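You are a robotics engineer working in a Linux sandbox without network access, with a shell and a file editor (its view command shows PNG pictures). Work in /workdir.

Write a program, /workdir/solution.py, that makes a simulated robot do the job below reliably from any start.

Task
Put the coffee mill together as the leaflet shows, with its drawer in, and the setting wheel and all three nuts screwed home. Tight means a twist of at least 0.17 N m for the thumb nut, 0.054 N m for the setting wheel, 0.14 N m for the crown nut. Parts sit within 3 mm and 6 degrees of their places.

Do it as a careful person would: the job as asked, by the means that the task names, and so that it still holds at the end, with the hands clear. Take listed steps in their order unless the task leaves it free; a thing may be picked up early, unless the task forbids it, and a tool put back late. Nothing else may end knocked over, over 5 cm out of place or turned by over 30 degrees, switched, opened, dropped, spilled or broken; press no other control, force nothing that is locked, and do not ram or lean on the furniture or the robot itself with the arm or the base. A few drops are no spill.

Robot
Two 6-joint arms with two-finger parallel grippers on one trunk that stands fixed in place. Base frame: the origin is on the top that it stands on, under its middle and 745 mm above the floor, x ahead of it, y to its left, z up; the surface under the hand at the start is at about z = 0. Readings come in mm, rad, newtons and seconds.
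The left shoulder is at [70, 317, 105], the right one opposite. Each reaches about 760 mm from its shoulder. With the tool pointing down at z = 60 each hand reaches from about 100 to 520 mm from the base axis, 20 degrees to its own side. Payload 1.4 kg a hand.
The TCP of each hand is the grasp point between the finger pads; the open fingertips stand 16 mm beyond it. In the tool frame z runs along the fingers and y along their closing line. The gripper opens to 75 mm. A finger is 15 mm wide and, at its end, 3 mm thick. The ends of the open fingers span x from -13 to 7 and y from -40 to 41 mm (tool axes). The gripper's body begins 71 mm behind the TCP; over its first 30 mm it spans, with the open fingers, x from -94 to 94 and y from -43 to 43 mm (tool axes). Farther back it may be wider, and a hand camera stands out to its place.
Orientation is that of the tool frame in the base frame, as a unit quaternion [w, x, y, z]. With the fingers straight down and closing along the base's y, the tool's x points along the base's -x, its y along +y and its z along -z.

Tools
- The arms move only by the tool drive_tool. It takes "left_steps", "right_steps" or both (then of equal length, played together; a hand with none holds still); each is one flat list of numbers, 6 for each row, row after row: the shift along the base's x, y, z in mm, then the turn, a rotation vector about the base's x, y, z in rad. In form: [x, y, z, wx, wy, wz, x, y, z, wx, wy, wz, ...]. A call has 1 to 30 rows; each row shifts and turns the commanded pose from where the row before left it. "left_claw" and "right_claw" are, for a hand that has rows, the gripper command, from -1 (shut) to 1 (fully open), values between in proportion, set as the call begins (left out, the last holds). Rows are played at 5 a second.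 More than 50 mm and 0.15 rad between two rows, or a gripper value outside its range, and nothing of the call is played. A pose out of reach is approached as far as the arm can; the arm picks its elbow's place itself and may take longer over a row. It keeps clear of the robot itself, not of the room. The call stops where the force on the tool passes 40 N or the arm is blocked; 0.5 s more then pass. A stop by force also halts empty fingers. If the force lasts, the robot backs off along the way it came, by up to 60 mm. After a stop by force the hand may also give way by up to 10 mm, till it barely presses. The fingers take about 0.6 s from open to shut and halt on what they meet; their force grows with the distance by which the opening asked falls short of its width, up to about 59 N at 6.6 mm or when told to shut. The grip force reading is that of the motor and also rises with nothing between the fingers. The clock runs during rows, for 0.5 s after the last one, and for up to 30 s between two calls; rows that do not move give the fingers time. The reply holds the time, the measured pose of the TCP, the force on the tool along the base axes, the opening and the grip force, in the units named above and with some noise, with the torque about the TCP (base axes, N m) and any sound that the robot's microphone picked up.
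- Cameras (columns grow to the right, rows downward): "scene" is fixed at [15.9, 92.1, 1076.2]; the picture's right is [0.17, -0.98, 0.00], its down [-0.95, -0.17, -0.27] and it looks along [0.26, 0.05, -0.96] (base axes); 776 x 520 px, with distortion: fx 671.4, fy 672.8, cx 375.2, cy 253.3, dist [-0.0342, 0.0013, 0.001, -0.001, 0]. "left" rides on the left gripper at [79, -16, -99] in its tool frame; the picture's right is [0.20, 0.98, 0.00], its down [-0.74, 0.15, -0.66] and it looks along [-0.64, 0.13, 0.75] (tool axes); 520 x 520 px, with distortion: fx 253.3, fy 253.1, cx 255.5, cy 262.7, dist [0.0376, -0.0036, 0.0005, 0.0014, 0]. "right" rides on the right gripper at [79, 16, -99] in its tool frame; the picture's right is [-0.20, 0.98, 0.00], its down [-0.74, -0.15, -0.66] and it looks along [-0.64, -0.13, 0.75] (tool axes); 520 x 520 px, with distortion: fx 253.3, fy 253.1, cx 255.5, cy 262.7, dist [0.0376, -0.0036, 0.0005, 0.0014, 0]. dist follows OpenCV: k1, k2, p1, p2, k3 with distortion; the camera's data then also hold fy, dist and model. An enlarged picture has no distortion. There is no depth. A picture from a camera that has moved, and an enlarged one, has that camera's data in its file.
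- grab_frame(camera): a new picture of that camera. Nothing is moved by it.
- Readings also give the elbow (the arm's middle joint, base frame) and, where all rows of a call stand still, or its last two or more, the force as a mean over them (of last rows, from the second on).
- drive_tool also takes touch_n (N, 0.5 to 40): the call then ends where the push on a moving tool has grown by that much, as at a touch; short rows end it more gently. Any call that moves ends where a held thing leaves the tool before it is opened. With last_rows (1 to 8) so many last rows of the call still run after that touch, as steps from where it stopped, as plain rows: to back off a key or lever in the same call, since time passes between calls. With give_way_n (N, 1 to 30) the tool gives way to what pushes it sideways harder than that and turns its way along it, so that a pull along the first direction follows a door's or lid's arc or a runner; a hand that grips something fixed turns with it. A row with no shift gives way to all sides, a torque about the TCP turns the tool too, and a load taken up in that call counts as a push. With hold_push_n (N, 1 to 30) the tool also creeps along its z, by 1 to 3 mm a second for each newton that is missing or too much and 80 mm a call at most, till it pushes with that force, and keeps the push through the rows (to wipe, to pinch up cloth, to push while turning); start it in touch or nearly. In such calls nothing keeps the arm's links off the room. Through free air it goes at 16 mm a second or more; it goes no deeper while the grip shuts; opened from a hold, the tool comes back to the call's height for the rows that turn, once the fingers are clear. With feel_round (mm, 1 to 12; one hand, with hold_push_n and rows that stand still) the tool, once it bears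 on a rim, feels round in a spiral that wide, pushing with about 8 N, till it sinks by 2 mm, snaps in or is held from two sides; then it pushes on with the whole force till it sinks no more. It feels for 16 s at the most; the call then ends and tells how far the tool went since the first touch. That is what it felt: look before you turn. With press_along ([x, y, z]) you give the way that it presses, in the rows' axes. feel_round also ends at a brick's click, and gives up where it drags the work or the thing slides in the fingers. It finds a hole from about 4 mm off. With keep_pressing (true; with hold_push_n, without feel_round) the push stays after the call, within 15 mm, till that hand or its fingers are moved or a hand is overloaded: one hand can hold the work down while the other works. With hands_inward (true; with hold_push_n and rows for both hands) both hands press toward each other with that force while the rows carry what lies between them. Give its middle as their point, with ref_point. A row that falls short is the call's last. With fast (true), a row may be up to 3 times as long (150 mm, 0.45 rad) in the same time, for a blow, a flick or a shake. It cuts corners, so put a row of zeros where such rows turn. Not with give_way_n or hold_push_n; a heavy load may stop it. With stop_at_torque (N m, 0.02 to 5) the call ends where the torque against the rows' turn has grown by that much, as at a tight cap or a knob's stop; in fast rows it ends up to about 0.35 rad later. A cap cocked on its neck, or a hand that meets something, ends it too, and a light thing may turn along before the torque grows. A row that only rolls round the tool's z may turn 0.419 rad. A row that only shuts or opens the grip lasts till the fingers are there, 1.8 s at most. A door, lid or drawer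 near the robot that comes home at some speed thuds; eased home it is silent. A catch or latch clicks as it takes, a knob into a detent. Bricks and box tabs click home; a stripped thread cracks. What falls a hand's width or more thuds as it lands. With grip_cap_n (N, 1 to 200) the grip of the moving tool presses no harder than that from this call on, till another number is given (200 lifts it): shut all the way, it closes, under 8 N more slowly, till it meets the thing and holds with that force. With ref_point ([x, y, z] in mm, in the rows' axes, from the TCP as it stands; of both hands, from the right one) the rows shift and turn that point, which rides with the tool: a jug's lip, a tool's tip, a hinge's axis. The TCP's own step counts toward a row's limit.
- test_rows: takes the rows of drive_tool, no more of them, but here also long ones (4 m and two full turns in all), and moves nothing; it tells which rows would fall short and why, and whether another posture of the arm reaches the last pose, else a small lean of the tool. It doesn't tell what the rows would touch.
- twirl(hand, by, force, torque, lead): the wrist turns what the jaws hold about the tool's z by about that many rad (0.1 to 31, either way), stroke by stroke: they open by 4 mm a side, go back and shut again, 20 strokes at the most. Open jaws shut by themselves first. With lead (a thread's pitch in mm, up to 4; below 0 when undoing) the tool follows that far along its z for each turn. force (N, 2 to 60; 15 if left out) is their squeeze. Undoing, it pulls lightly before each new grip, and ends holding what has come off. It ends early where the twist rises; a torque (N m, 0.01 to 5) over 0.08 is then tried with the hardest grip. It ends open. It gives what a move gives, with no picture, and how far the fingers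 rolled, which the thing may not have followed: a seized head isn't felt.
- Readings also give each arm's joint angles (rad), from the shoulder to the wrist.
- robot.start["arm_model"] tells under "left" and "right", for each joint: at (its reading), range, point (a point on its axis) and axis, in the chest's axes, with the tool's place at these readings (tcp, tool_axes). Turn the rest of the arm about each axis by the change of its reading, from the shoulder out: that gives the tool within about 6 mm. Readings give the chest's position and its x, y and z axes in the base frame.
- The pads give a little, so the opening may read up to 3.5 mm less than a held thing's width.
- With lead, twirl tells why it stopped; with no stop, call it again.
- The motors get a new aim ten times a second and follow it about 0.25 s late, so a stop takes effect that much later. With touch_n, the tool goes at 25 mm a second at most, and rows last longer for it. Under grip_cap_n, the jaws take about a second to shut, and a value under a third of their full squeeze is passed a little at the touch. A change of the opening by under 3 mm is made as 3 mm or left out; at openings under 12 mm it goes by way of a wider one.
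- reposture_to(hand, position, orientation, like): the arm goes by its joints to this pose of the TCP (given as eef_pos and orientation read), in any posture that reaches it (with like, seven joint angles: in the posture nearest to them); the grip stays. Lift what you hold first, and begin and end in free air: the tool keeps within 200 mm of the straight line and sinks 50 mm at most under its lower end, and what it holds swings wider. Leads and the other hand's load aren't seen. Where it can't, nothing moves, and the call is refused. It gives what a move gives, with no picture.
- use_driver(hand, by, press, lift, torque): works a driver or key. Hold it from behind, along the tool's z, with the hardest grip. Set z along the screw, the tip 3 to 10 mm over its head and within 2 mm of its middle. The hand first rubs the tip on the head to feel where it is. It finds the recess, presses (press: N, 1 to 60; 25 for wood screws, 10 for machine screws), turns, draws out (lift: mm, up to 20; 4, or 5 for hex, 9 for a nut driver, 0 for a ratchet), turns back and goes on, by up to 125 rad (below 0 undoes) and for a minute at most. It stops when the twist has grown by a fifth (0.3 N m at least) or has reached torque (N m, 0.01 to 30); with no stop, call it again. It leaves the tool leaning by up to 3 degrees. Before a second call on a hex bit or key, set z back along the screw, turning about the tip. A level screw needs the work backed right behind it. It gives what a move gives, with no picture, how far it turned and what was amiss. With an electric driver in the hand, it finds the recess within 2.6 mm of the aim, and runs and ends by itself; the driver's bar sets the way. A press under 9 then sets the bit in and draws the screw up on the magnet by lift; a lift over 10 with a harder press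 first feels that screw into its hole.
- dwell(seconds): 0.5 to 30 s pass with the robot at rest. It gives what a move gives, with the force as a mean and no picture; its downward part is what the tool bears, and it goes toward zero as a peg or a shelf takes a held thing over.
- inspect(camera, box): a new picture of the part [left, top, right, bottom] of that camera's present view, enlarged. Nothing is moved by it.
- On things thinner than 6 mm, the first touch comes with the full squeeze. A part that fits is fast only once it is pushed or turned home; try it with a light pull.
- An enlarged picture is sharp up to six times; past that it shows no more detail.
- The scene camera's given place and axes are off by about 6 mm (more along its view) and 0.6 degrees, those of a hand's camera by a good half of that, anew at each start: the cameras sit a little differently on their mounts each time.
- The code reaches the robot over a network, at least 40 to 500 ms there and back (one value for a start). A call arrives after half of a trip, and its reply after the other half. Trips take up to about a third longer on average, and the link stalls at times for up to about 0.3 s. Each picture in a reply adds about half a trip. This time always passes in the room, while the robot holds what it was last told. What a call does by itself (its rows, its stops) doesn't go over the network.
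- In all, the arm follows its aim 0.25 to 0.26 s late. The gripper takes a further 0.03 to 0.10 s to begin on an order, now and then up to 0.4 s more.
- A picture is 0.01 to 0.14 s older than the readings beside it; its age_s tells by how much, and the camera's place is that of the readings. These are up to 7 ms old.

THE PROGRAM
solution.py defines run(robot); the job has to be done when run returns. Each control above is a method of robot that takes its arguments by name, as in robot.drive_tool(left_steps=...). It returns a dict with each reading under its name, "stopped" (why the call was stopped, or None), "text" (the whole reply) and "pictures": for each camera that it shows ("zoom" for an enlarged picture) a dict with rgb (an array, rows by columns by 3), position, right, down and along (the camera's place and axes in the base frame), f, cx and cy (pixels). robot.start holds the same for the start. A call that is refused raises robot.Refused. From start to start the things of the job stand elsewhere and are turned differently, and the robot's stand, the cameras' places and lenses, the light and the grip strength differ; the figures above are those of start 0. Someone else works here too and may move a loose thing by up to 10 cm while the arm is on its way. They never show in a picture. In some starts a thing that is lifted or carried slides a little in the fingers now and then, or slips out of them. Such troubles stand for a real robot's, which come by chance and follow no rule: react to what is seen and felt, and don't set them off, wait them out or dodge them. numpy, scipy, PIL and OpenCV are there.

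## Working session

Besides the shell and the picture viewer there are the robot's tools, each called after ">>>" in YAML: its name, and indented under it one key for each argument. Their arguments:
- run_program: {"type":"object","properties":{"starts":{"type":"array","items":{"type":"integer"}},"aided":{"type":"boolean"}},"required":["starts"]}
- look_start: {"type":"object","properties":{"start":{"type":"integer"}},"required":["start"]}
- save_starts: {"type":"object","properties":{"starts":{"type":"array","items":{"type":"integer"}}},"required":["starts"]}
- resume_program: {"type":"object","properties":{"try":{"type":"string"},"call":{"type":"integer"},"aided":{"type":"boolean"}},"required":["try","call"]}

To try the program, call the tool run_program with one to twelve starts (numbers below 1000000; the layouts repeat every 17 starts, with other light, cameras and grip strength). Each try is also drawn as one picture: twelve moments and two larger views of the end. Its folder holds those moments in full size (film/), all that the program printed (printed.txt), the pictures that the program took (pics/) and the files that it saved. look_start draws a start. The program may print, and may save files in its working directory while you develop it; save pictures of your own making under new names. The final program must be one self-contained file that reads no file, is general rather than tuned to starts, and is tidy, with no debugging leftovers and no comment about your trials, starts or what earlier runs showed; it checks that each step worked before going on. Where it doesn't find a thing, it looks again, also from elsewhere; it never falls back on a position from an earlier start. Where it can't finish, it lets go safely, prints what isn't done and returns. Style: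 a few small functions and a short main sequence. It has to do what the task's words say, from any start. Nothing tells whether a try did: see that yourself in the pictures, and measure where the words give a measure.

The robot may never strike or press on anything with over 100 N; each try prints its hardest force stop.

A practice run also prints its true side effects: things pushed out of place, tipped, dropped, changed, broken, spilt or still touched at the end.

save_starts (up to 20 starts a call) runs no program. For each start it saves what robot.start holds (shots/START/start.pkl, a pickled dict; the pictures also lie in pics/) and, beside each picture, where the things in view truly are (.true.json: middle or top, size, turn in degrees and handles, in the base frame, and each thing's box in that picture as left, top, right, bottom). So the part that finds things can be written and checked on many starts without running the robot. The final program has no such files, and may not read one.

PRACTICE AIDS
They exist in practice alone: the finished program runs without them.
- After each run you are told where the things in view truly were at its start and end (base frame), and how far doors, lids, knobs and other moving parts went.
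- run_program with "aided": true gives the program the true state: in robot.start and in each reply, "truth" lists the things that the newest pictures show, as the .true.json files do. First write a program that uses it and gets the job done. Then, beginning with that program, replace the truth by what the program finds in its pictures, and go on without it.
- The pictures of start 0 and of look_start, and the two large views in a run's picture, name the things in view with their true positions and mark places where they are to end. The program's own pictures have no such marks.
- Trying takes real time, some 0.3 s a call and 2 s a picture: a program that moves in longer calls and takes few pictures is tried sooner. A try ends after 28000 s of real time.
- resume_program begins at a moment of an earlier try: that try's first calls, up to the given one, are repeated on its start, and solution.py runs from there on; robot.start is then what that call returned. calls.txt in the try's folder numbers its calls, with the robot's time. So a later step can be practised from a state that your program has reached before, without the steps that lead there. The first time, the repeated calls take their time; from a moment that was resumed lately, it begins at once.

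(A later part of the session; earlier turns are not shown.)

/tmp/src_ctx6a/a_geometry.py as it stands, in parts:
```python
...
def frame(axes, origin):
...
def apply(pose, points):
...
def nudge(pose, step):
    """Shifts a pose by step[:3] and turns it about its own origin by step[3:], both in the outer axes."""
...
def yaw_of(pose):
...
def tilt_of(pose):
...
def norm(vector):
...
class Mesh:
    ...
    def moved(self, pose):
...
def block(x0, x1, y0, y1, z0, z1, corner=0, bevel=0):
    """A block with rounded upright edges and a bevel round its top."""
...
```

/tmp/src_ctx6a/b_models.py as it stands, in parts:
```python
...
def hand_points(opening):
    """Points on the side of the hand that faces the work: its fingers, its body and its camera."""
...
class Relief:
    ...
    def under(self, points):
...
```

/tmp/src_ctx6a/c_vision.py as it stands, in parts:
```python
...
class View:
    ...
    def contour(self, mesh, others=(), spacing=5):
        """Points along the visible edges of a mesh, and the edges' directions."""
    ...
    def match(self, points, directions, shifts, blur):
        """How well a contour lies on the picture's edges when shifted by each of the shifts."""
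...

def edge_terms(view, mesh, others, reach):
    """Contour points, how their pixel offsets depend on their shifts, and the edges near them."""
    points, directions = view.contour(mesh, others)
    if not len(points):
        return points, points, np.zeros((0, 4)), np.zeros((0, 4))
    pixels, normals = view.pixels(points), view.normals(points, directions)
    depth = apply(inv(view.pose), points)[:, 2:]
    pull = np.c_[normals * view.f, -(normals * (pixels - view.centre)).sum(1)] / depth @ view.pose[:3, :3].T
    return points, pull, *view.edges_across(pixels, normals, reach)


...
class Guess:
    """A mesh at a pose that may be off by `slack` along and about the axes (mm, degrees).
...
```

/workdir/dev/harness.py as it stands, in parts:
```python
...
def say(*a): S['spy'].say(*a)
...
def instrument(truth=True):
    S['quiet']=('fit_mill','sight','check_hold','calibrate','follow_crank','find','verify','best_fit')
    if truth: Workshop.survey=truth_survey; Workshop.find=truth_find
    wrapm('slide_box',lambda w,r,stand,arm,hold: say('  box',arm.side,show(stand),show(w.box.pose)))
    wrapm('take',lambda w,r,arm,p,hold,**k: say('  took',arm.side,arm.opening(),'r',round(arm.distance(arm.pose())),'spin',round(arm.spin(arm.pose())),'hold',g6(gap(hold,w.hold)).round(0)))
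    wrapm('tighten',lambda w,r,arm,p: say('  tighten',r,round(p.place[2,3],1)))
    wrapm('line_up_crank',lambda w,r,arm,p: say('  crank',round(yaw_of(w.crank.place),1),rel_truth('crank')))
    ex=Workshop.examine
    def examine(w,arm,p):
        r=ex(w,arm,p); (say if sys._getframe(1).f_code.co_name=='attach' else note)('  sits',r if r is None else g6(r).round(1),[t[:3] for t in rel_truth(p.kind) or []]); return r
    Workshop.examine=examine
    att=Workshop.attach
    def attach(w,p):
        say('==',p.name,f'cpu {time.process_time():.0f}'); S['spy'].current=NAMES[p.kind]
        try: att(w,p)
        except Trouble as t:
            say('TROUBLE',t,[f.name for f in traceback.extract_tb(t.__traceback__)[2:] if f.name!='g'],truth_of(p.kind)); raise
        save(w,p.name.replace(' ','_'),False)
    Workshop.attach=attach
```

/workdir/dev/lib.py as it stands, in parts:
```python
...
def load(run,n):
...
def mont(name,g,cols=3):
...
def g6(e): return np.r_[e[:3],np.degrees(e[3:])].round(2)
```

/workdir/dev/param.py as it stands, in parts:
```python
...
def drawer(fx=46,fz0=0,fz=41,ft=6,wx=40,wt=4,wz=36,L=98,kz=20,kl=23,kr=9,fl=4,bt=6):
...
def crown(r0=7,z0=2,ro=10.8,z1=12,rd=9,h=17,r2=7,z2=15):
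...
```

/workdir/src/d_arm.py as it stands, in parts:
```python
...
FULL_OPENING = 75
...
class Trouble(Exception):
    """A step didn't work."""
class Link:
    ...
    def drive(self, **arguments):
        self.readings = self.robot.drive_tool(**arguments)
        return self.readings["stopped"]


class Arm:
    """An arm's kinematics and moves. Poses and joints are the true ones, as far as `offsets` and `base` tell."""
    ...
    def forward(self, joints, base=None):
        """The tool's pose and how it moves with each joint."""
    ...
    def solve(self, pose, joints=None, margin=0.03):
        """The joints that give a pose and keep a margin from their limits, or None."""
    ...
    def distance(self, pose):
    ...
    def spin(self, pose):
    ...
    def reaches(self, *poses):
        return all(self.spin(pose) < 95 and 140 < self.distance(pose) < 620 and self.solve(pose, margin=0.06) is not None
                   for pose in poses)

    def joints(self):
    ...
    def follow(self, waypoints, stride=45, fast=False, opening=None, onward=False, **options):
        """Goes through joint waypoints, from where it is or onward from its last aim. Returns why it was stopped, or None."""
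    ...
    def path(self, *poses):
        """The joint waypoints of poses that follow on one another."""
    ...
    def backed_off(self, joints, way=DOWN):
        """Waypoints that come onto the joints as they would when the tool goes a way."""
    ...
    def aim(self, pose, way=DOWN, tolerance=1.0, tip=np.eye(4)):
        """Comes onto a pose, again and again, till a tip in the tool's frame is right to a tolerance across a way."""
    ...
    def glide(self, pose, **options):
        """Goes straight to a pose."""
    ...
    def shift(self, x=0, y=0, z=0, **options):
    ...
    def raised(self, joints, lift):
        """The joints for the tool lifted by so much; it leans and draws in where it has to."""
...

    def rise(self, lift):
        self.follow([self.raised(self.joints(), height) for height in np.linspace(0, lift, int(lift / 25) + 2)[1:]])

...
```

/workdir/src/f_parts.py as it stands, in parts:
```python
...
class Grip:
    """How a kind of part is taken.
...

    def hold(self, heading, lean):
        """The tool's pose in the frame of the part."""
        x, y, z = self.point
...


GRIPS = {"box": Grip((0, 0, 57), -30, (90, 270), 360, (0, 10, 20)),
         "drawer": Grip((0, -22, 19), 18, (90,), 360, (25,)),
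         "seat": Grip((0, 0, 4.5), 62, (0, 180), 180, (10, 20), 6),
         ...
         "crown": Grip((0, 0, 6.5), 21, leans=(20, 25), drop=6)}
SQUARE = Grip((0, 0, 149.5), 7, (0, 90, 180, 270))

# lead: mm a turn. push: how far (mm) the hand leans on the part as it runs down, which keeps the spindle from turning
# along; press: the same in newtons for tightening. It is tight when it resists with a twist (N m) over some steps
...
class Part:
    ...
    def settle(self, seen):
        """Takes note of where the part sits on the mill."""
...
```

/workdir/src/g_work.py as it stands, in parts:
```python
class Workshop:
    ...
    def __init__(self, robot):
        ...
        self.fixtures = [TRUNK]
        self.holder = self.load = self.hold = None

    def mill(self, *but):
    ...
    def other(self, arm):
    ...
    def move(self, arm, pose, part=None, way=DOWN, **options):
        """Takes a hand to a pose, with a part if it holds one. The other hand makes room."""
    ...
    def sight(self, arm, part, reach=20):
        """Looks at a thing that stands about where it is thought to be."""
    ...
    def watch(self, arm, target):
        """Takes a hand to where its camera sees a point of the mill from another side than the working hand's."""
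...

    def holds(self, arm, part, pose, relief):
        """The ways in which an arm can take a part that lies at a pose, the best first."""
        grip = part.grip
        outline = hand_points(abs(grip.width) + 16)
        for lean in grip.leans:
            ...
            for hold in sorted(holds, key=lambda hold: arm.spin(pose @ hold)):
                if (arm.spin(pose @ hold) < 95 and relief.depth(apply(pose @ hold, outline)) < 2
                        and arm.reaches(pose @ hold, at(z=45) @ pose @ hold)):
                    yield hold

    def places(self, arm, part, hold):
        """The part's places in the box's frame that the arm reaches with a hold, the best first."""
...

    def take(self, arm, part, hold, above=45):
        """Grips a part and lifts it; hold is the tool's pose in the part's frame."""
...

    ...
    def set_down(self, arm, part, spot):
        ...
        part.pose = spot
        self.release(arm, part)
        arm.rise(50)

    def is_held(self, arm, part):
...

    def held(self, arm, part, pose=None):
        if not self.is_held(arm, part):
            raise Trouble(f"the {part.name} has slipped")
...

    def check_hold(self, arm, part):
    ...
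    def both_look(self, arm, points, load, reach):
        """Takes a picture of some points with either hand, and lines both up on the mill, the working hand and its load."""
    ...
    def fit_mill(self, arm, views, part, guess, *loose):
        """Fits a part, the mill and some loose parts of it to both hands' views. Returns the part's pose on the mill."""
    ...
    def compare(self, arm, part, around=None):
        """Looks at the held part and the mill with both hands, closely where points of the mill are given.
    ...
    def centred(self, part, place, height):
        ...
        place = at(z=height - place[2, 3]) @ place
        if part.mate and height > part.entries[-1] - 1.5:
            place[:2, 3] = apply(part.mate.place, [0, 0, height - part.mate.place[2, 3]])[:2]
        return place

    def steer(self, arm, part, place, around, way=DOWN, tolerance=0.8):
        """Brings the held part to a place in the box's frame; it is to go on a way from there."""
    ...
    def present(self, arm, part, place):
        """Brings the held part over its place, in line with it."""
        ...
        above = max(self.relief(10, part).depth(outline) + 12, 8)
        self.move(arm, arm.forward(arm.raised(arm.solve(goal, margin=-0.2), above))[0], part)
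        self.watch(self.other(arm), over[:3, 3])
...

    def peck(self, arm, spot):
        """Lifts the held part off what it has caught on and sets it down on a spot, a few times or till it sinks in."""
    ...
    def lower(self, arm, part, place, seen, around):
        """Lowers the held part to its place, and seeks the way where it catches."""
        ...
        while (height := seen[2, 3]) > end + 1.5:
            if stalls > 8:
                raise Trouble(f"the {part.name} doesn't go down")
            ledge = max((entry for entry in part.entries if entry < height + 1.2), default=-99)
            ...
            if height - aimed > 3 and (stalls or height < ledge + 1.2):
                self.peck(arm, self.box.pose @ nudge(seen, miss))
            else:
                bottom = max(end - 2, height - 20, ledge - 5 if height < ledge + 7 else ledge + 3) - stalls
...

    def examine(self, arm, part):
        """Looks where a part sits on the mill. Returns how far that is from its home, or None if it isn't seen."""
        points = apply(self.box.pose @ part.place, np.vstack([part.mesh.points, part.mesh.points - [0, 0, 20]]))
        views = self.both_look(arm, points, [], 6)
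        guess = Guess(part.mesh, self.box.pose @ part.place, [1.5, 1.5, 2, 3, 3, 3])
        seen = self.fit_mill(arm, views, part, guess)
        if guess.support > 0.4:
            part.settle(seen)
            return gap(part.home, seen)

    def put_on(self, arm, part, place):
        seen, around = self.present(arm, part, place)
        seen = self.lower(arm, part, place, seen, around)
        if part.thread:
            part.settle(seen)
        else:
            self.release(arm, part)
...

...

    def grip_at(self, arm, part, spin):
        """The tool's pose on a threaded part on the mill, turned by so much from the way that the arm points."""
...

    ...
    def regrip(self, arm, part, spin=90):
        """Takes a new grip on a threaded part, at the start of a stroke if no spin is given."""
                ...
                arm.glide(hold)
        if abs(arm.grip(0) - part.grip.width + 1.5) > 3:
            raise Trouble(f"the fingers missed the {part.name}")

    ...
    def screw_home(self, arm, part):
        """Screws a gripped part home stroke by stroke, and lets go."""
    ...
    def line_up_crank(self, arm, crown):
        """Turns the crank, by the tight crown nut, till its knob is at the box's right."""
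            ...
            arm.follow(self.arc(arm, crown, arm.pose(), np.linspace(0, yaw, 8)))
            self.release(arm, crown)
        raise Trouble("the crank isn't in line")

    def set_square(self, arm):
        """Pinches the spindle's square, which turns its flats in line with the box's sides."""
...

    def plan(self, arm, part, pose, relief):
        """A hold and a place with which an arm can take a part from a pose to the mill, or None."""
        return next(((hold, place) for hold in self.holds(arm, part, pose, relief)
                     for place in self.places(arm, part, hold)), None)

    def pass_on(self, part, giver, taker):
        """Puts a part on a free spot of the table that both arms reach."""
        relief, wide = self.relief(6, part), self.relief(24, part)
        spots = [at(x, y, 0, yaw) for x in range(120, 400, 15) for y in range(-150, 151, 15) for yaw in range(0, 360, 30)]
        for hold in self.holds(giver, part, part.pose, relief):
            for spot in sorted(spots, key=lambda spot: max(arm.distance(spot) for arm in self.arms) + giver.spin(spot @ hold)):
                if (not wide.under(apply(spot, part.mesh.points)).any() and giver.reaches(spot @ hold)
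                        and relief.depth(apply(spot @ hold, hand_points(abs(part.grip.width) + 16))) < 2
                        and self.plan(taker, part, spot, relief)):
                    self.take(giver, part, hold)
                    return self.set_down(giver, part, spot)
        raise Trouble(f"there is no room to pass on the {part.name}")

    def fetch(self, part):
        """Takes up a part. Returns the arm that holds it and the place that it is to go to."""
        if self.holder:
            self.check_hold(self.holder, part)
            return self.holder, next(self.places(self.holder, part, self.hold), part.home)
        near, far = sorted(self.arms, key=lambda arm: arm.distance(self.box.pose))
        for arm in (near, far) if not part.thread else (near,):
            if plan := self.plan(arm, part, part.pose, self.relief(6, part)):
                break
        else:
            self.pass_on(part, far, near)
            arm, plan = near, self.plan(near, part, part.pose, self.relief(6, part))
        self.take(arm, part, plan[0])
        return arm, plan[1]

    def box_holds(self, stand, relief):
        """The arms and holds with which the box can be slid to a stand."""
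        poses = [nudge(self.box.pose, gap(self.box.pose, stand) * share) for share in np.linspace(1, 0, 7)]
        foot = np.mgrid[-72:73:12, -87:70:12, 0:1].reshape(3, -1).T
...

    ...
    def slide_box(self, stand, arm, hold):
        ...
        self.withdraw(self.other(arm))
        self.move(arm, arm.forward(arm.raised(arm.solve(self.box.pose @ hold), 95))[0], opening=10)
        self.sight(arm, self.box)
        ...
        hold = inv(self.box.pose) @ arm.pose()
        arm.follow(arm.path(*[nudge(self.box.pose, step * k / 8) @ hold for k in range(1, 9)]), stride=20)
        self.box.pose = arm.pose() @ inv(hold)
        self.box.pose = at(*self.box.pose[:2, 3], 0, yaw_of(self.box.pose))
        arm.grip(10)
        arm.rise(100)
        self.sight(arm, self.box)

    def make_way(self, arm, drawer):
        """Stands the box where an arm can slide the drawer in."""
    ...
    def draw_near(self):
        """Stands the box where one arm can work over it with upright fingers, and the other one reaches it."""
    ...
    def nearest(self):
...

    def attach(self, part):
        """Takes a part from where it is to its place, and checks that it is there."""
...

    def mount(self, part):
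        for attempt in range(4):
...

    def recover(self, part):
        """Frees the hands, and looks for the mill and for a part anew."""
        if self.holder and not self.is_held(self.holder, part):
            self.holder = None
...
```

```bash
cd /workdir && python - <<'E'
import pickle,re
O=pickle.load(open('runs/045_start9/map.pkl','rb'))
print(O[2][4][:900])
for b,z,l,s,t in O:
    m=re.findall(r'row (\d+): ([^;]*);',t)
    print(b,z,l,s,[(260-10*(int(a)-1),x[:40]) for a,x in m[:1]], len(m))
E
```

```text
left hand would fall short: row 15, 16, 17, 18, 19 (row 15: the arm would meet the robot's body; short by 7.0 mm and 0.0 rad; no clear posture reaches the last pose from here)
0 20 0 0 [(160, "the arm would meet the robot's body")] 1
0 20 0 50 [(100, "the arm would meet the robot's body")] 1
0 20 0 -85 [(120, "the arm would meet the robot's body")] 1
0 20 12 0 [(180, "the arm would meet the robot's body")] 1
0 20 12 50 [(110, "the arm would meet the robot's body")] 1
0 20 12 -85 [(120, "the arm would meet the robot's body")] 1
0 20 25 0 [(190, "the arm would meet the robot's body")] 1
0 20 25 50 [(120, "the arm would meet the robot's body")] 1
0 20 25 -85 [(120, "the arm would meet the robot's body")] 1
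0 80 0 0 [(120, "the arm would meet the robot's body")] 1
0 80 0 50 [(100, "the arm would meet the robot's body")] 1
0 80 0 -85 [(110, "the arm would meet the robot's body")] 1
0 80 12 0 [(150, "the arm would meet the robot's body")] 1
0 80 12 50 [(100, "the arm would meet the robot's body")] 1
0 80 12 -85 [(110, "the arm would meet the robot's body")] 1
0 80 25 0 [(180, "the arm would meet the robot's body")] 1
0 80 25 50 [(110, "the arm would meet the robot's body")] 1
0 80 25 -85 [(120, "the arm would meet the robot's body")] 1
0 150 0 0 [(90, 'joint 4 at its end (1 is at the shoulder')] 1
0 150 0 50 [(110, 'joint 4 at its end (1 is at the shoulder')] 1
0 150 0 -85 [(130, 'joint 4 at its end (1 is at the shoulder')] 1
0 150 12 0 [] 0
0 150 12 50 [(90, 'joint 4 at its end (1 is at the shoulder')] 1
0 150 12 -85 [(130, 'joint 4 at its end (1 is at the shoulder')] 1
0 150 25 0 [] 0
0 150 25 50 [(90, 'joint 4 at its end (1 is at the shoulder')] 1
0 150 25 -85 [(160, 'joint 4 at its end (1 is at the shoulder')] 1
-60 20 0 0 [(260, "the arm would meet the robot's body")] 1
-60 20 12 0 [(260, "the arm would meet the robot's body")] 1
-60 20 25 0 [(260, "the arm would meet the robot's body")] 1
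-60 80 0 0 [(120, "the arm would meet the robot's body")] 1
-60 80 12 0 [(150, "the arm would meet the robot's body")] 1
-60 80 25 0 [(260, "the arm would meet the robot's body")] 1
```

```bash
cd /workdir && python - <<'E'
import re
def sub(path,old,new,count=1):
    s=open(path).read(); assert old in s,(path,old); open(path,'w').write(s.replace(old,new,count))
A='src/d_arm.py'; G='src/g_work.py'; F='src/f_parts.py'
sub(A,'''        self.readings = self.robot.drive_tool(**arguments)
''','''        try:
            self.readings = self.robot.drive_tool(**arguments)
        except self.robot.Refused as refusal:
            raise Trouble(f"a move was refused ({refusal})") from None
''')
sub(A,'''        return all(self.spin(pose) < 95 and 140 < self.distance(pose) < 620 and self.solve(pose, margin=0.06) is not None
                   for pose in poses)
''','''        """Whether the arm can take the poses with the heel of its hand clear of its foot."""
        heels = [pose @ at(-94, 0, -71) for pose in poses]
        return (all(self.distance(heel) > 90 or heel[2, 3] > 160 for heel in heels)
                and all(self.spin(pose) < 95 and 140 < self.distance(pose) < 620 for pose in poses)
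                and all(self.solve(pose, margin=0.06) is not None for pose in poses))
''')
sub(F,'''SQUARE = Grip((0, 0, 149.5), 7, (0, 90, 180, 270))
''','''SQUARE = Grip((0, 0, 149.5), 7, (0, 90, 180, 270))
DRAWER_WALL = Grip((37.9, 50, 20), 4, (90, 270), 360, (10, 20))
''')
sub(F,'''Grip((0, -22, 19), 18, (90,), 360, (25,))''','''Grip((0, -22, 19), 18, (90,), 360, (25, 15))''')
# holds / take with an explicit grip
sub(G,'''    def holds(self, arm, part, pose, relief):
        """The ways in which an arm can take a part that lies at a pose, the best first."""
        grip = part.grip
''','''    def holds(self, arm, grip, pose, relief):
        """The ways in which an arm can take a part that lies at a pose, the best first."""
''')
sub(G,'''                if (arm.spin(pose @ hold) < 95 and relief.depth(apply(pose @ hold, outline)) < 2
                        and arm.reaches(pose @ hold, at(z=45) @ pose @ hold)):
''','''                if relief.depth(apply(pose @ hold, outline)) < 2 and arm.reaches(pose @ hold, at(z=45) @ pose @ hold):
''')
s=open(G).read()
a=s.index('    def take(self'); b=s.index('    def held(self')
s=s[:a]+'''    def grasp(self, arm, part, hold, grip, above=45):
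        """Grips a part; hold is the tool's pose in the part's frame."""
        opening = min(grip.width + 16, FULL_OPENING) if grip.width > 0 else 12
        self.move(arm, arm.over(part.pose @ hold, above), opening=opening)
        self.sight(arm, part)
        arm.aim(arm.over(part.pose @ hold, above - 10), tolerance=2)
        self.sight(arm, part, 5)
        waypoints = arm.path(*[arm.over(part.pose @ hold, z) for z in np.linspace(above - 12, 0, 4)])
        arm.follow(arm.backed_off(waypoints[0]) + waypoints[1:])
        if gap(part.pose @ hold, arm.pose())[2] > 1:
            arm.glide(part.pose @ hold)
        arm.grip(0 if grip.width > 0 else 8 - grip.width)
        if not grip.fits(arm.opening()):
            raise Trouble(f"the fingers missed the {part.name}")
        carried = inv(arm.pose()) @ part.pose
        self.holder, self.load, self.grip = arm, part, grip
        self.hold = inv(at(0, -apply(carried, grip.point)[1]) @ carried)

    def take(self, arm, part, hold, grip=None):
        self.grasp(arm, part, hold, grip or part.grip)
        arm.shift(z=30)
        self.check_hold(arm, part)

    def release(self, arm, grip):
        arm.grip(min(grip.width + 10, FULL_OPENING) if grip.width > 0 else 22)
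        self.holder = None

    def set_down(self, arm, part, spot):
        self.move(arm, at(z=12) @ spot @ self.hold, part)
        self.check_hold(arm, part)
        arm.glide(spot @ self.hold, stride=6)
        part.pose = spot
        self.release(arm, self.grip)
        arm.rise(50)

'''+s[b:]
s=s.replace('if not self.is_held(arm, part):','if not self.grip.fits(arm.opening()):')
s=s.replace('not self.is_held(self.holder, part)','not self.grip.fits(self.holder.opening())')
s=s.replace('self.release(arm, part)','self.release(arm, part.grip)').replace('self.release(arm, crown)','self.release(arm, crown.grip)')
s=s.replace('self.holder = self.load = self.hold = None','self.holder = self.load = self.grip = self.hold = None')
s=s.replace("if abs(arm.grip(0) - part.grip.width + 1.5) > 3:","if not part.grip.fits(arm.grip(0)):")
s=s.replace('''        if part.mate and height > part.entries[-1] - 1.5:
''','''        if part.mate and height > (141 if part.kind == "bridge" else part.entries[-1] - 1.5):
''')
s=s.replace('''        self.move(arm, arm.forward(arm.raised(arm.solve(goal, margin=-0.2), above))[0], part)''','''        self.move(arm, arm.over(goal, above), part)''')
s=s.replace('''        self.move(arm, arm.forward(arm.raised(arm.solve(self.box.pose @ hold), 95))[0], opening=10)''','''        self.move(arm, arm.over(self.box.pose @ hold, 95), opening=10)''')
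s=s.replace('''            if stalls > 8:
                raise''','''            if stalls > 9:
                arm.glide(self.box.pose @ part.over(place) @ self.hold, stride=10)
                raise''')
s=s.replace('''                self.peck(arm, self.box.pose @ nudge(seen, miss))
''','''                aside = 0.12 * max(stalls - 2, 0) * at(yaw=137 * stalls)[:3, 0]
                self.peck(arm, self.box.pose @ at(*aside) @ nudge(seen, miss))
''')
a=s.index('    def put_on(self'); b=s.index('    def grip_at(self')
s=s[:a]+'''    def put_down(self, arm, part, place, seen, around):
        seen = self.lower(arm, part, place, seen, around)
        if part.thread:
            part.settle(seen)
        else:
            self.release(arm, part.grip)
            part.place = at(*place[:3, 3], yaw_of(seen))
            arm.rise(45)
        part.pose = self.holder = None

    def push_in(self, arm, drawer, depths):
        """Slides the held drawer on till it is home, and lets go."""
        inward, start = self.box.pose[:3, :3] @ [0, 1, 0], arm.pose()
        for depth in depths:
            arm.glide(at(*inward * depth) @ at(z=-min(depth / 50, 2)) @ start, stride=12)
            seen = self.compare(arm, drawer, self.box.mesh.points)
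            if seen[1, 3] > drawer.home[1, 3] - 0.2:
                break
        self.release(arm, drawer.grip)
        drawer.place, drawer.pose = seen, None
        arm.shift(*inward * -15 + [0, 0, 40])

    def slide_in(self, drawer):
        """Takes the drawer by its knob and puts it into the box."""
        arm = self.holder or min(self.arms, key=lambda arm: arm.distance(drawer.pose))
        if not self.holder:
            def hold_at(pose):
                return next(self.holds(arm, drawer.grip, pose, relief), None)

            relief = self.relief(6, drawer)
            if hold_at(drawer.pose) is None:
                self.put_aside(arm, drawer, DRAWER_WALL, lambda spot: arm.spin(spot @ drawer.grip.hold(90, 25))
                               + abs(arm.distance(spot) - 260) + 2 * max(330 - norm(gap(spot, self.box.pose)[:2]), 0),
                               lambda spot: hold_at(spot) is not None)
            self.make_way(arm, drawer)
            if hold_at(drawer.pose) is None:
                raise Trouble("the drawer's knob is out of reach")
            self.take(arm, drawer, hold_at(drawer.pose))
        over = drawer.over(drawer.home)
        self.move(arm, self.box.pose @ over @ self.hold, drawer, way=self.box.pose[:3, :3] @ [0, 1, 0])
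        self.watch(self.other(arm), [0, -90, 40])
        self.steer(arm, drawer, over, block(-66, 66, -85, 0, 0, 62).points, (0, 1, 0))
        self.push_in(arm, drawer, (20, 60, 100, 116, 121, 127))
        return arm

'''+s[b:]
a=s.index('    def plan(self'); b=s.index('    def box_holds(self')
s=s[:a]+'''    def plan(self, arm, part, pose, relief):
        """A hold and a place with which an arm can take a part from a pose to the mill, or None."""
        return next(((hold, place) for hold in self.holds(arm, part.grip, pose, relief)
                     for place in self.places(arm, part, hold)), None)

    def put_aside(self, arm, part, grip, cost, suits):
        """Puts a part on a cheap, free spot of the table that suits."""
        relief, wide = self.relief(6, part), self.relief(24, part)
        spots = [at(x, y, 0, yaw) for x in range(120, 400, 15) for y in range(-540, 541, 15) for yaw in range(0, 360, 30)]
        spots = sorted((spot for spot in spots if not wide.under(apply(spot, part.mesh.points)).any()), key=cost)
        for hold in self.holds(arm, grip, part.pose, relief):
            for spot in spots[:3000]:
                if (arm.spin(spot @ hold) < 70 and arm.reaches(spot @ hold) and suits(spot)
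                        and relief.depth(apply(spot @ hold, hand_points(abs(grip.width) + 16))) < 2):
                    self.take(arm, part, hold, grip)
                    return self.set_down(arm, part, spot)
        raise Trouble(f"there is no room to put down the {part.name}")

    def fetch(self, part):
        """Takes up a part, after the other arm has passed it on if need be. Returns the arm and the part's place."""
        if self.holder:
            self.check_hold(self.holder, part)
            return self.holder, next(self.places(self.holder, part, self.hold), part.home)
        near, far = sorted(self.arms, key=lambda arm: arm.distance(self.box.pose))
        relief = self.relief(6, part)
        for arm in (near, far) if not part.thread else (near,):
            if plan := self.plan(arm, part, part.pose, relief):
                break
        else:
            self.put_aside(far, part, part.grip, lambda spot: max(near.distance(spot), far.distance(spot)),
                           lambda spot: self.plan(near, part, spot, relief))
            arm, plan = near, self.plan(near, part, part.pose, relief)
        self.take(arm, part, plan[0])
        return arm, plan[1]

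'''+s[b:]
s=s.replace('''        arm.follow(arm.path(*[nudge(self.box.pose, step * k / 8) @ hold for k in range(1, 9)]), stride=20)
        self.box.pose = arm.pose() @ inv(hold)
''','''        arm.follow(arm.path(*[nudge(self.box.pose, step * k / 8) @ hold for k in range(1, 9)]), stride=20)
        goal = arm.aimed
        for _ in range(3):
            arm.follow([arm.aimed + 0.7 * (goal - arm.joints())], stride=20, onward=True)
        arm.follow([arm.joints()], onward=True)
        self.box.pose = arm.pose() @ inv(hold)
''')
a=s.index('    def attach(self'); b=s.index('    def mount(self')
s=s[:a]+'''    def take_again(self, arm, part):
        """Grips a part that isn't home on the mill yet, and takes it on toward its place."""
        if part.thread:
            self.move(arm, arm.over(self.grip_at(arm, part, 0), 25), opening=part.grip.width + 16)
            self.watch(self.other(arm), part.place[:3, 3])
            return self.regrip(arm, part)
        place, part.pose, part.place = at(*part.home[:3, 3], yaw_of(part.place)), self.box.pose @ part.place, None
        holds = [(arm, hold) for arm in (arm, self.other(arm)) for hold in self.holds(arm, part.grip, part.pose, self.relief(3, part))]
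        if not holds:
            raise Trouble(f"the {part.name} is out of reach")
        arm, hold = holds[0]
        self.grasp(arm, part, hold, part.grip)
        self.watch(self.other(arm), place[:3, 3])
        if part.kind == "drawer":
            return self.push_in(arm, part, np.arange(5, 130, 10))
        around = apply(place, part.mesh.points)
        self.put_down(arm, part, place, self.compare(arm, part, around), around)

    def attach(self, part):
        """Takes a part from where it is to its place, and checks that it is there."""
        arm = self.nearest()
        if part.place is not None:
            self.take_again(arm, part)
        elif part.kind == "drawer":
            arm = self.slide_in(part)
        else:
            if part.kind == "seat" and not self.holder:
                self.draw_near()
            if part is self.crank and not self.holder:
                self.set_square(arm)
            arm, place = self.fetch(part)
            self.put_down(arm, part, place, *self.present(arm, part, place))
        if part.thread:
            self.screw_home(arm, part)
        miss = self.examine(arm, part)
        if miss is None or norm(miss[:3]) > 2.7 or norm(miss[3:5]) > 0.08:
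            raise Trouble(f"the {part.name} doesn't sit right")
        if part.kind == "crown":
            self.line_up_crank(arm, part)

'''+s[b:]
s=s.replace('''        if guess.support > 0.4:
            part.settle(seen)
            return gap(part.home, seen)
''','''        if guess.support > 0.4:
            part.settle(seen)
            return gap(part.home, seen)
''')
open(G,'w').write(s)
sub(A,'''    def rise(self, lift):''','''    def over(self, pose, lift):
        """A pose lifted by so much, as the arm can."""
        joints = self.solve(pose, margin=-0.2)
        if joints is None:
            raise Trouble(f"the {self.side} hand doesn't reach")
        return self.forward(self.raised(joints, lift))[0]

    def rise(self, lift):''')
sub(F,'''    def hold(self, heading, lean):''','''    def fits(self, opening):
        """Whether the fingers' opening tells that they hold the part."""
        return abs(opening - abs(self.width) + 1.5) < min(abs(self.width) / 2, 3.5)

    def hold(self, heading, lean):''')
E
grep -n "settle\|def settle" src/*.py | head -20
```

```text
src/c_vision.py:122:def settle_edges(slopes, offsets, strengths, stiffness, rest, widths):
src/c_vision.py:163:        step, support, firmness = settle_edges(
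src/f_parts.py:60:    def settle(self, seen):
src/g_work.py:238:            mate.settle(inv(box.pose) @ found.pose)
src/g_work.py:326:            part.settle(seen)
src/g_work.py:332:            part.settle(seen)
```

```bash
cd /workdir && python - <<'E'
def sub(path,old,new,count=1):
    s=open(path).read(); assert old in s,(path,old); open(path,'w').write(s.replace(old,new,count))
A='src/d_arm.py'; G='src/g_work.py'; F='src/f_parts.py'; C='src/c_vision.py'
s=open(G).read()
a=s.index('    def examine(self'); b=s.index('    def put_down(self')
s=s[:a]+'''    def examine(self, arm, part):
        """Looks where a part sits on the mill, or has stuck on its way there. Returns whether it is seen."""
        way = [nudge(part.place, gap(part.place, part.over(part.place)) * share) for share in np.linspace(0, 1, 40)]
        for places in (way[:1], way):
            points = [apply(self.box.pose @ place, part.mesh.points) for place in (at(z=-20) @ places[0], places[-1])]
            views, others = self.both_look(arm, np.vstack(points), [], 6), self.others(part)
            start = max((self.box.pose @ place for place in places),
                        key=lambda pose: sum(view.score(part.mesh.moved(pose), others) for view in views))
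            guess = Guess(part.mesh, start, [1.5, 1.5, 2, 3, 3, 3])
            seen = self.fit_mill(arm, views, part, guess)
            if guess.support > 0.45:
                part.settle(seen)
                return True
        return False

'''+s[b:]
s=s.replace('''        miss = self.examine(arm, part)
        if miss is None or norm(miss[:3]) > 2.7 or norm(miss[3:5]) > 0.08:
            raise Trouble(f"the {part.name} doesn't sit right")
''','''        if not self.examine(arm, part):
            part.place = None
            raise Trouble(f"the {part.name} isn't on the mill")
        if not part.is_home(part.place):
            raise Trouble(f"the {part.name} doesn't sit right")
''')
s=s.replace('''            mate.settle(inv(box.pose) @ found.pose)
''','''            if found.support > 0.5:
                mate.settle(inv(box.pose) @ found.pose)
''')
open(G,'w').write(s)
sub(F,'''    def settle(self, seen):
        """Takes note of where the part sits on the mill."""
        x, y = (seen if self.kind in ("seat", "ring", "hopper", "bridge") else self.home)[:2, 3]
        self.place = seen if self.kind == "spindle" else at(x, y, (seen if self.thread else self.home)[2, 3], yaw_of(seen))
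''','''    def is_home(self, place):
        return norm(gap(self.home, place)[:3]) < 2.5 and tilt_of(place) < 5

    def settle(self, seen):
        """Takes note of where the part sits on the mill; what its seat fixes is known better than it is seen."""
        x, y = (self.home if self.thread or self.kind in ("pillar", "washer", "crank") else seen)[:2, 3]
        seated = self.thread or self.is_home(seen) and self.kind != "spindle"
        self.place = at(x, y, (seen if self.thread else self.home)[2, 3], yaw_of(seen)) if seated else seen
''')
sub(C,'''

def edge_terms(''','''
    def score(self, mesh, others=()):
        """How well a mesh's contour lies on the picture's edges."""
        points, directions = self.contour(mesh, others, 9)
        return self.match(points, directions, np.zeros((1, 3)), 3)[0] / np.sqrt(len(points) + 1)


def edge_terms(''')
sub('dev/harness.py','''r if r is None else g6(r).round(1)''','''r,g6(gap(p.home,p.place)).round(1)''')
sub('dev/harness.py','''lambda w,r,arm,p,hold,**k:''','''lambda w,r,arm,p,hold,*a,**k:''')
E
cat > solution.py <<'E'
import os; os.environ['OPENBLAS_NUM_THREADS']='1'
import sys; sys.path.insert(0,'/workdir/dev')
from harness import *
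cv2.setNumThreads(1)
def run(robot):
    instrument()
    try: lib.run(start(robot))
    except SystemExit: pass
    except Exception: say(traceback.format_exc())
E
cd dev && python -c "
from harness import *
g=[cv2.imread(f'/workdir/runs/044_start{s}/my/0003.jpg') for s in (103,106,112,115)]
mont('out',g,2)"
```

```text
(no output)
```

View /workdir/v/out.png

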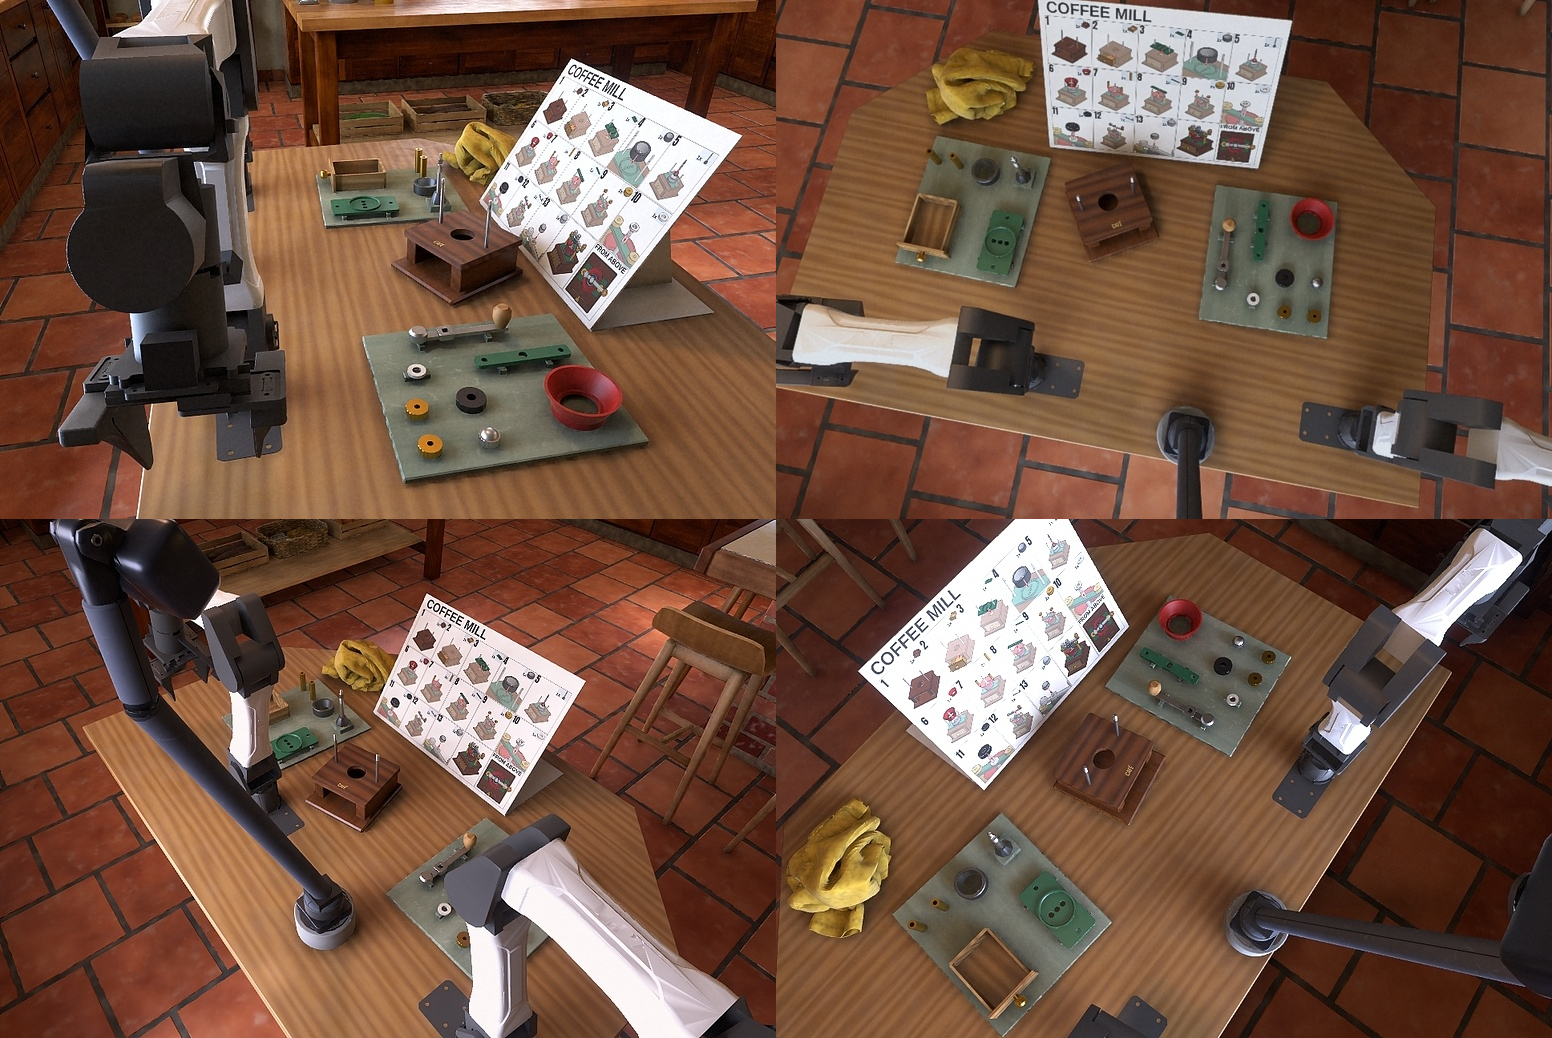

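```bash
cd /workdir && for s in 112 115; do grep -A26 -m1 "fit calibrate" runs/044_start$s/fits.txt | cut -c1-170; done; cd dev; python -c "
from harness import *
for s in (103,106,112,115):
    w,n=pickle.load(open(f'/workdir/runs/044_start{s}/state_cal.pkl','rb'))
    print(s,w.calibration.misses.round(0).astype(int))
    for a,c in w.cameras.items(): print('  ',a.side,np.degrees(a.offsets).round(1),g6(gap(at(*a.foot),a.base)).round(1),g6(gap(np.eye(4),c.mount)).round(1))
"
```

```text
[14]   fit calibrate [14]  - 0.79/264 (185.7,416.6,185.5 yaw 47.0 tilt 168.1)[-0.1 -0.3 -0.1  0.3  0.4  0.5]
[15]   fit calibrate [15]  board 0.83/359 (251.2,481.4,4.0 yaw -96.8 tilt 2.5)[-2.3  5.  -3.1  2.5 -0.1 -3.8]
[17]   fit calibrate [17]  - 0.72/378 (258.7,394.1,160.7 yaw 97.6 tilt 167.2)[ 0.4 -1.5  2.2  0.5  0.1  0.2]
[18]   fit calibrate [18]  board 0.84/329 (246.6,468.7,-0.5 yaw -96.6 tilt 1.0)[ 1.6  1.  -2.3 -0.3  0.9  0.1]
[21]   fit calibrate [21]  board 0.94/366 (246.6,474.0,-0.6 yaw -94.4 tilt 0.6)[-1.9 -1.3  1.6  0.2  0.6 -0.1]
[23]   fit calibrate [23]  board 0.81/272 (246.2,470.5,-0.2 yaw -94.2 tilt 0.5)[-1.2  0.5  0.4 -0.3 -0.4 -0. ]
[25]   fit calibrate [25]  box 0.75/584 (221.7,200.7,0.4 yaw -73.8 tilt 1.0)[-1.   0.2  3.4 -0.9  0.5 -0.8]
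[27]   fit calibrate [27]  box 0.89/544 (222.2,204.9,-0.2 yaw -74.0 tilt 0.3)[ 0.7  0.1 -1.2  0.3  0.1  0. ]
[30]   fit calibrate [30]  box 0.80/452 (220.7,203.4,-0.7 yaw -73.6 tilt 0.3)[-1.  -0.5 -0.2  0.1  0.3  0.1]
[32]   fit calibrate [32]  box 0.77/238 (222.4,204.6,0.4 yaw -73.5 tilt 0.6)[-0.   0.8  0.2  0.5  0.3  0.3]
[34]   fit calibrate [34]  board 0.78/307 (245.7,-142.6,0.8 yaw -88.6 tilt 0.5)[-0.2 -1.2 -0.8 -0.5 -0.  -0.6]
[36]   fit calibrate [36]  board 0.97/270 (245.3,-140.4,0.5 yaw -88.5 tilt 1.1)[-0.6  0.9  0.4 -1.  -0.1  0. ]
[41]   fit calibrate [41]  - 0.83/271 (181.5,-191.8,183.6 yaw 33.8 tilt 168.1)[ 1.2  1.1 -3.  -0.6 -0.2 -0.9]
[42]   fit calibrate [42]  board 0.76/305 (245.5,-134.5,-16.6 yaw -93.1 tilt 4.0)[  1.    8.5 -14.2   3.   -2.7  -4.7]
[44]   fit calibrate [44]  - 0.78/383 (236.2,-224.2,161.8 yaw 104.8 tilt 168.1)[-0.2 -1.5  2.3  0.1  0.2  0. ]
[45]   fit calibrate [45]  board 0.77/370 (226.3,-140.5,19.6 yaw -91.1 tilt 6.0)[14.2 -0.6  7.   0.6  5.9 -0.5]
[48]   fit calibrate [48]  board 0.88/298 (252.8,-137.7,0.2 yaw -88.3 tilt 0.9)[ 1.6 -1.7 -0.2  0.7 -0.6  0.1]
[50]   fit calibrate [50]  board 0.91/281 (254.4,-138.8,-1.7 yaw -87.9 tilt 0.7)[-0.   0.4 -1.3  0.7  0.1 -0.2]
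[52]   fit calibrate [52]  box 0.81/720 (222.5,206.8,0.1 yaw -72.6 tilt 0.7)[-0.2  0.1  0.5  0.4  0.5  0.2]
[54]   fit calibrate [54]  box 0.91/624 (224.0,204.9,0.4 yaw -72.8 tilt 0.3)[-0.1  0.9 -0.8  0.2 -0.  -0.1]
[57]   fit calibrate [57]  box 0.87/291 (226.8,203.5,0.7 yaw -72.9 tilt 0.4)[ 1.2  1.8 -0.6  0.  -0.4  0. ]
[60]   fit calibrate [60]  box 0.87/632 (225.6,206.7,2.0 yaw -72.5 tilt 0.3)[ 0.4  2.4 -1.4  0.3 -0.1  0.3]
[62]   fit calibrate [62]  board 0.84/176 (246.1,473.0,1.5 yaw -92.9 tilt 0.4)[-1.2  0.6  1.   0.4 -0.   0.1]
[64]   fit calibrate [64]  board 0.85/206 (245.1,469.4,0.1 yaw -92.9 tilt 0.3)[-0.9 -1.7  2.2  0.1  0.3  0. ]
[66] [ 2.91  0.97 10.35  1.17  0.72  1.23  0.82  1.35  1.84  2.43  1.44  2.52  5.34 20.6   9.06  1.36  1.2   1.73  1.18  1.39  1.17  2.61  1.56  2.37]
[69]   fit sight [69]  box 0.86/485 (223.1,203.6,-0.5 yaw -72.7 tilt 0.2)[-0.  -0.7 -0.5 -0.2  0.1  0. ]
[75]   fit sight [75]  box 0.89/475 (317.5,96.1,-0.3 yaw -89.4 tilt 0.3)[ 0.2 -0.2 -0.3 -0.3  0.   0.4]
[15]   fit calibrate [15]  - 0.78/259 (255.0,254.3,186.6 yaw -9.6 tilt 167.9)[-1.  -0.1  2.2  0.3  0.   0.7]
[16]   fit calibrate [16]  board 0.83/294 (331.2,238.5,-5.8 yaw -97.8 tilt 2.5)[-2.8 -0.3 -0.1  0.8  2.4 -0.8]
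[18]   fit calibrate [18]  - 0.80/364 (290.9,184.8,157.0 yaw 46.3 tilt 167.9)[-0.7 -0.6  1.   0.1  0.2  0.1]
[19]   fit calibrate [19]  board 0.78/275 (346.3,236.6,0.4 yaw -98.0 tilt 0.2)[ 0.1  2.4 -0.7  0.2 -0.1 -0.1]
[21]   fit calibrate [21]  board 0.70/280 (351.9,238.6,0.9 yaw -98.2 tilt 0.9)[-0.5  2.7  3.8  0.2  0.8 -0.1]
[23]   fit calibrate [23]  board 0.93/168 (346.9,234.8,0.2 yaw -98.6 tilt 0.1)[-1.  -0.4 -0.5  0.1  0.1 -0.1]
[25]   fit calibrate [25]  box 0.77/703 (366.0,-72.1,1.5 yaw -82.0 tilt 0.6)[ 0.9 -2.7 -5.  -0.4  0.4 -1. ]
[27]   fit calibrate [27]  box 0.81/601 (367.5,-70.1,0.0 yaw -81.9 tilt 0.4)[ 1.4 -0.9 -1.4  0.4 -0.2  0.2]
[29]   fit calibrate [29]  box 0.86/568 (365.6,-71.9,-0.2 yaw -81.6 tilt 0.2)[ 0.4 -0.9 -0.8  0.2 -0.   0.1]
[31]   fit calibrate [31]  box 0.73/604 (369.4,-73.1,0.9 yaw -81.4 tilt 0.6)[ 2.1 -0.6 -1.8  0.4 -0.4  0.2]
[33]   fit calibrate [33]  board 0.69/375 (347.0,-333.1,3.2 yaw -85.4 tilt 0.6)[ 1.3 -3.5 -2.2 -0.3  0.5 -0.4]
[35]   fit calibrate [35]  board 0.66/236 (345.9,-329.3,3.9 yaw -85.2 tilt 0.7)[-1.   4.9  3.3 -0.1  0.7  0.2]
[39]   fit calibrate [39]  - 0.83/268 (261.2,-316.0,184.6 yaw -11.6 tilt 168.3)[-1.7  0.2  3.9 -0.4  0.2 -0.8]
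[40]   fit calibrate [40]  board 0.62/278 (330.5,-312.0,-16.8 yaw -85.7 tilt 6.1)[-2.2  0.9  7.8 -4.8 -3.7 -0.7]
[42]   fit calibrate [42]  - 0.80/353 (266.1,-379.9,162.7 yaw 55.4 tilt 167.3)[-0.6 -0.6  1.3  0.5 -0.4 -0.1]
[43]   fit calibrate [43]  board 0.65/321 (319.9,-316.4,20.7 yaw -85.6 tilt 7.3)[ 1.3 -0.7  9.8 -6.   4.1  1.5]
[45]   fit calibrate [45]  board 0.68/356 (329.9,-345.8,28.8 yaw -82.9 tilt 5.7)[ 2.3 -6.3 -2.4 -5.1  2.6  3.3]
[47]   fit calibrate [47]  board 0.95/249 (343.4,-331.7,-5.5 yaw -84.7 tilt 7.6)[-1.  -0.6 -6.5  6.3  4.2  0.1]
[49]   fit calibrate [49]  box 0.86/620 (357.6,-71.6,6.6 yaw -79.6 tilt 5.9)[-8.1  0.8 15.7  3.3  4.9  1.2]
[51]   fit calibrate [51]  box 0.86/692 (367.3,-70.9,-0.2 yaw -80.5 tilt 0.4)[-0.3  0.8 -1.1 -0.2  0.3  0.4]
[53]   fit calibrate [53]  box 0.77/535 (371.2,-71.8,0.4 yaw -80.8 tilt 0.2)[ 0.1 -0.3 -0.   0.2 -0.1 -0. ]
[55]   fit calibrate [55]  box 0.82/659 (371.0,-70.9,0.1 yaw -80.3 tilt 0.6)[ 0.2  0.2 -0.6 -0.6 -0.1  0.4]
[57]   fit calibrate [57]  board 0.79/352 (350.3,235.9,2.7 yaw -97.2 tilt 0.7)[ 0.   0.6  1.8  0.6 -0.2  0.1]
[59]   fit calibrate [59]  board 0.74/357 (347.2,233.0,-0.4 yaw -97.1 tilt 0.6)[-2.3 -0.6  1.6 -0.3 -0.5  0.1]
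[61] [ 1.27  1.52  5.29  1.41  2.73  0.7   1.42  1.8   2.35  3.65  2.25  4.48  1.63 29.87  5.87 51.71 56.02  1.94  1.76  1.92  1.15  3.17  2.32  2.97]
[65]   fit sight [65]  box 0.89/427 (370.4,-70.2,0.1 yaw -80.7 tilt 0.3)[ 0.6  0.5  0.1  0.3 -0.  -0. ]
[71]   fit sight [71]  box 0.20/551 (361.4,-74.3,-1.4 yaw -117.5 tilt 0.1)[-0.2 -0.2 -1.4  0.  -0.1  0.8]
103 [ 2  1 11  1  1  1  1  1  2  2  2  5  2  1  9  2  2  1  1  1  2  2  3  2]
   left [ 0.7  0.5  0.1 -2.   0.3  2. ] [-1.9 -0.7  0.2  0.2 -0.9 -0. ] [ 2.7  0.6  1.6  0.2 -0.5  0.3]
   right [-0.4  1.3 -0.5  0.7  1.2 -1.5] [ 1.9  0.7 -3.6  0.1 -1.6 -0. ] [-1.   0.3 -3.  -0.3  0.4 -0.3]
106 [4 1 9 1 2 1 1 1 2 4 2 2 4 1 4 1 2 2 1 1 2 2 1 2]
   left [-0.3  0.6 -0.5  1.1 -1.1  2.7] [ 0.4  4.1 -3.4 -0.  -0.8  0. ] [ 1.6  0.8  4.  -0.1 -0.7 -0. ]
   right [-0.3  1.3  0.5 -0.1 -0.5  2.9] [-0.4 -4.1  1.4 -0.3 -1.5 -0. ] [-2.  -2.8  3.5 -0.1  0.3  0.1]
112 [ 3  1 10  1  1  1  1  1  2  2  1  3  5 21  9  1  1  2  1  1  1  3  2  2]
   left [-0.6  1.1 -0.5  1.5 -0.7  3.4] [ 2.5 -1.4 -3.5  0.  -1.4  0. ] [-1.4  1.3  0.3  0.3 -0.4  0.1]
   right [ 0.7  0.3  0.  -0.8  2.1 -5.5] [-2.5  1.4  0.9  0.  -0.7  0. ] [-3.8  1.1 -2.5  0.2  0.6 -0.1]
115 [ 1  2  5  1  3  1  1  2  2  4  2  4  2 30  6 52 56  2  2  2  1  3  2  3]
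   left [-0.2  0.2 -0.3 -1.9 -0.1  0.6] [ 2.  -1.3 -1.8  0.1 -0.7  0. ] [ 0.5  1.4  2.2  0.2 -0.6  0.2]
   right [ 0.6  1.2 -1.1 -2.7  2.3  1.7] [-2.   1.3 -2.6  0.1 -1.3  0. ] [-5.2  4.3  3.8 -0.   0.7 -0.1]
```

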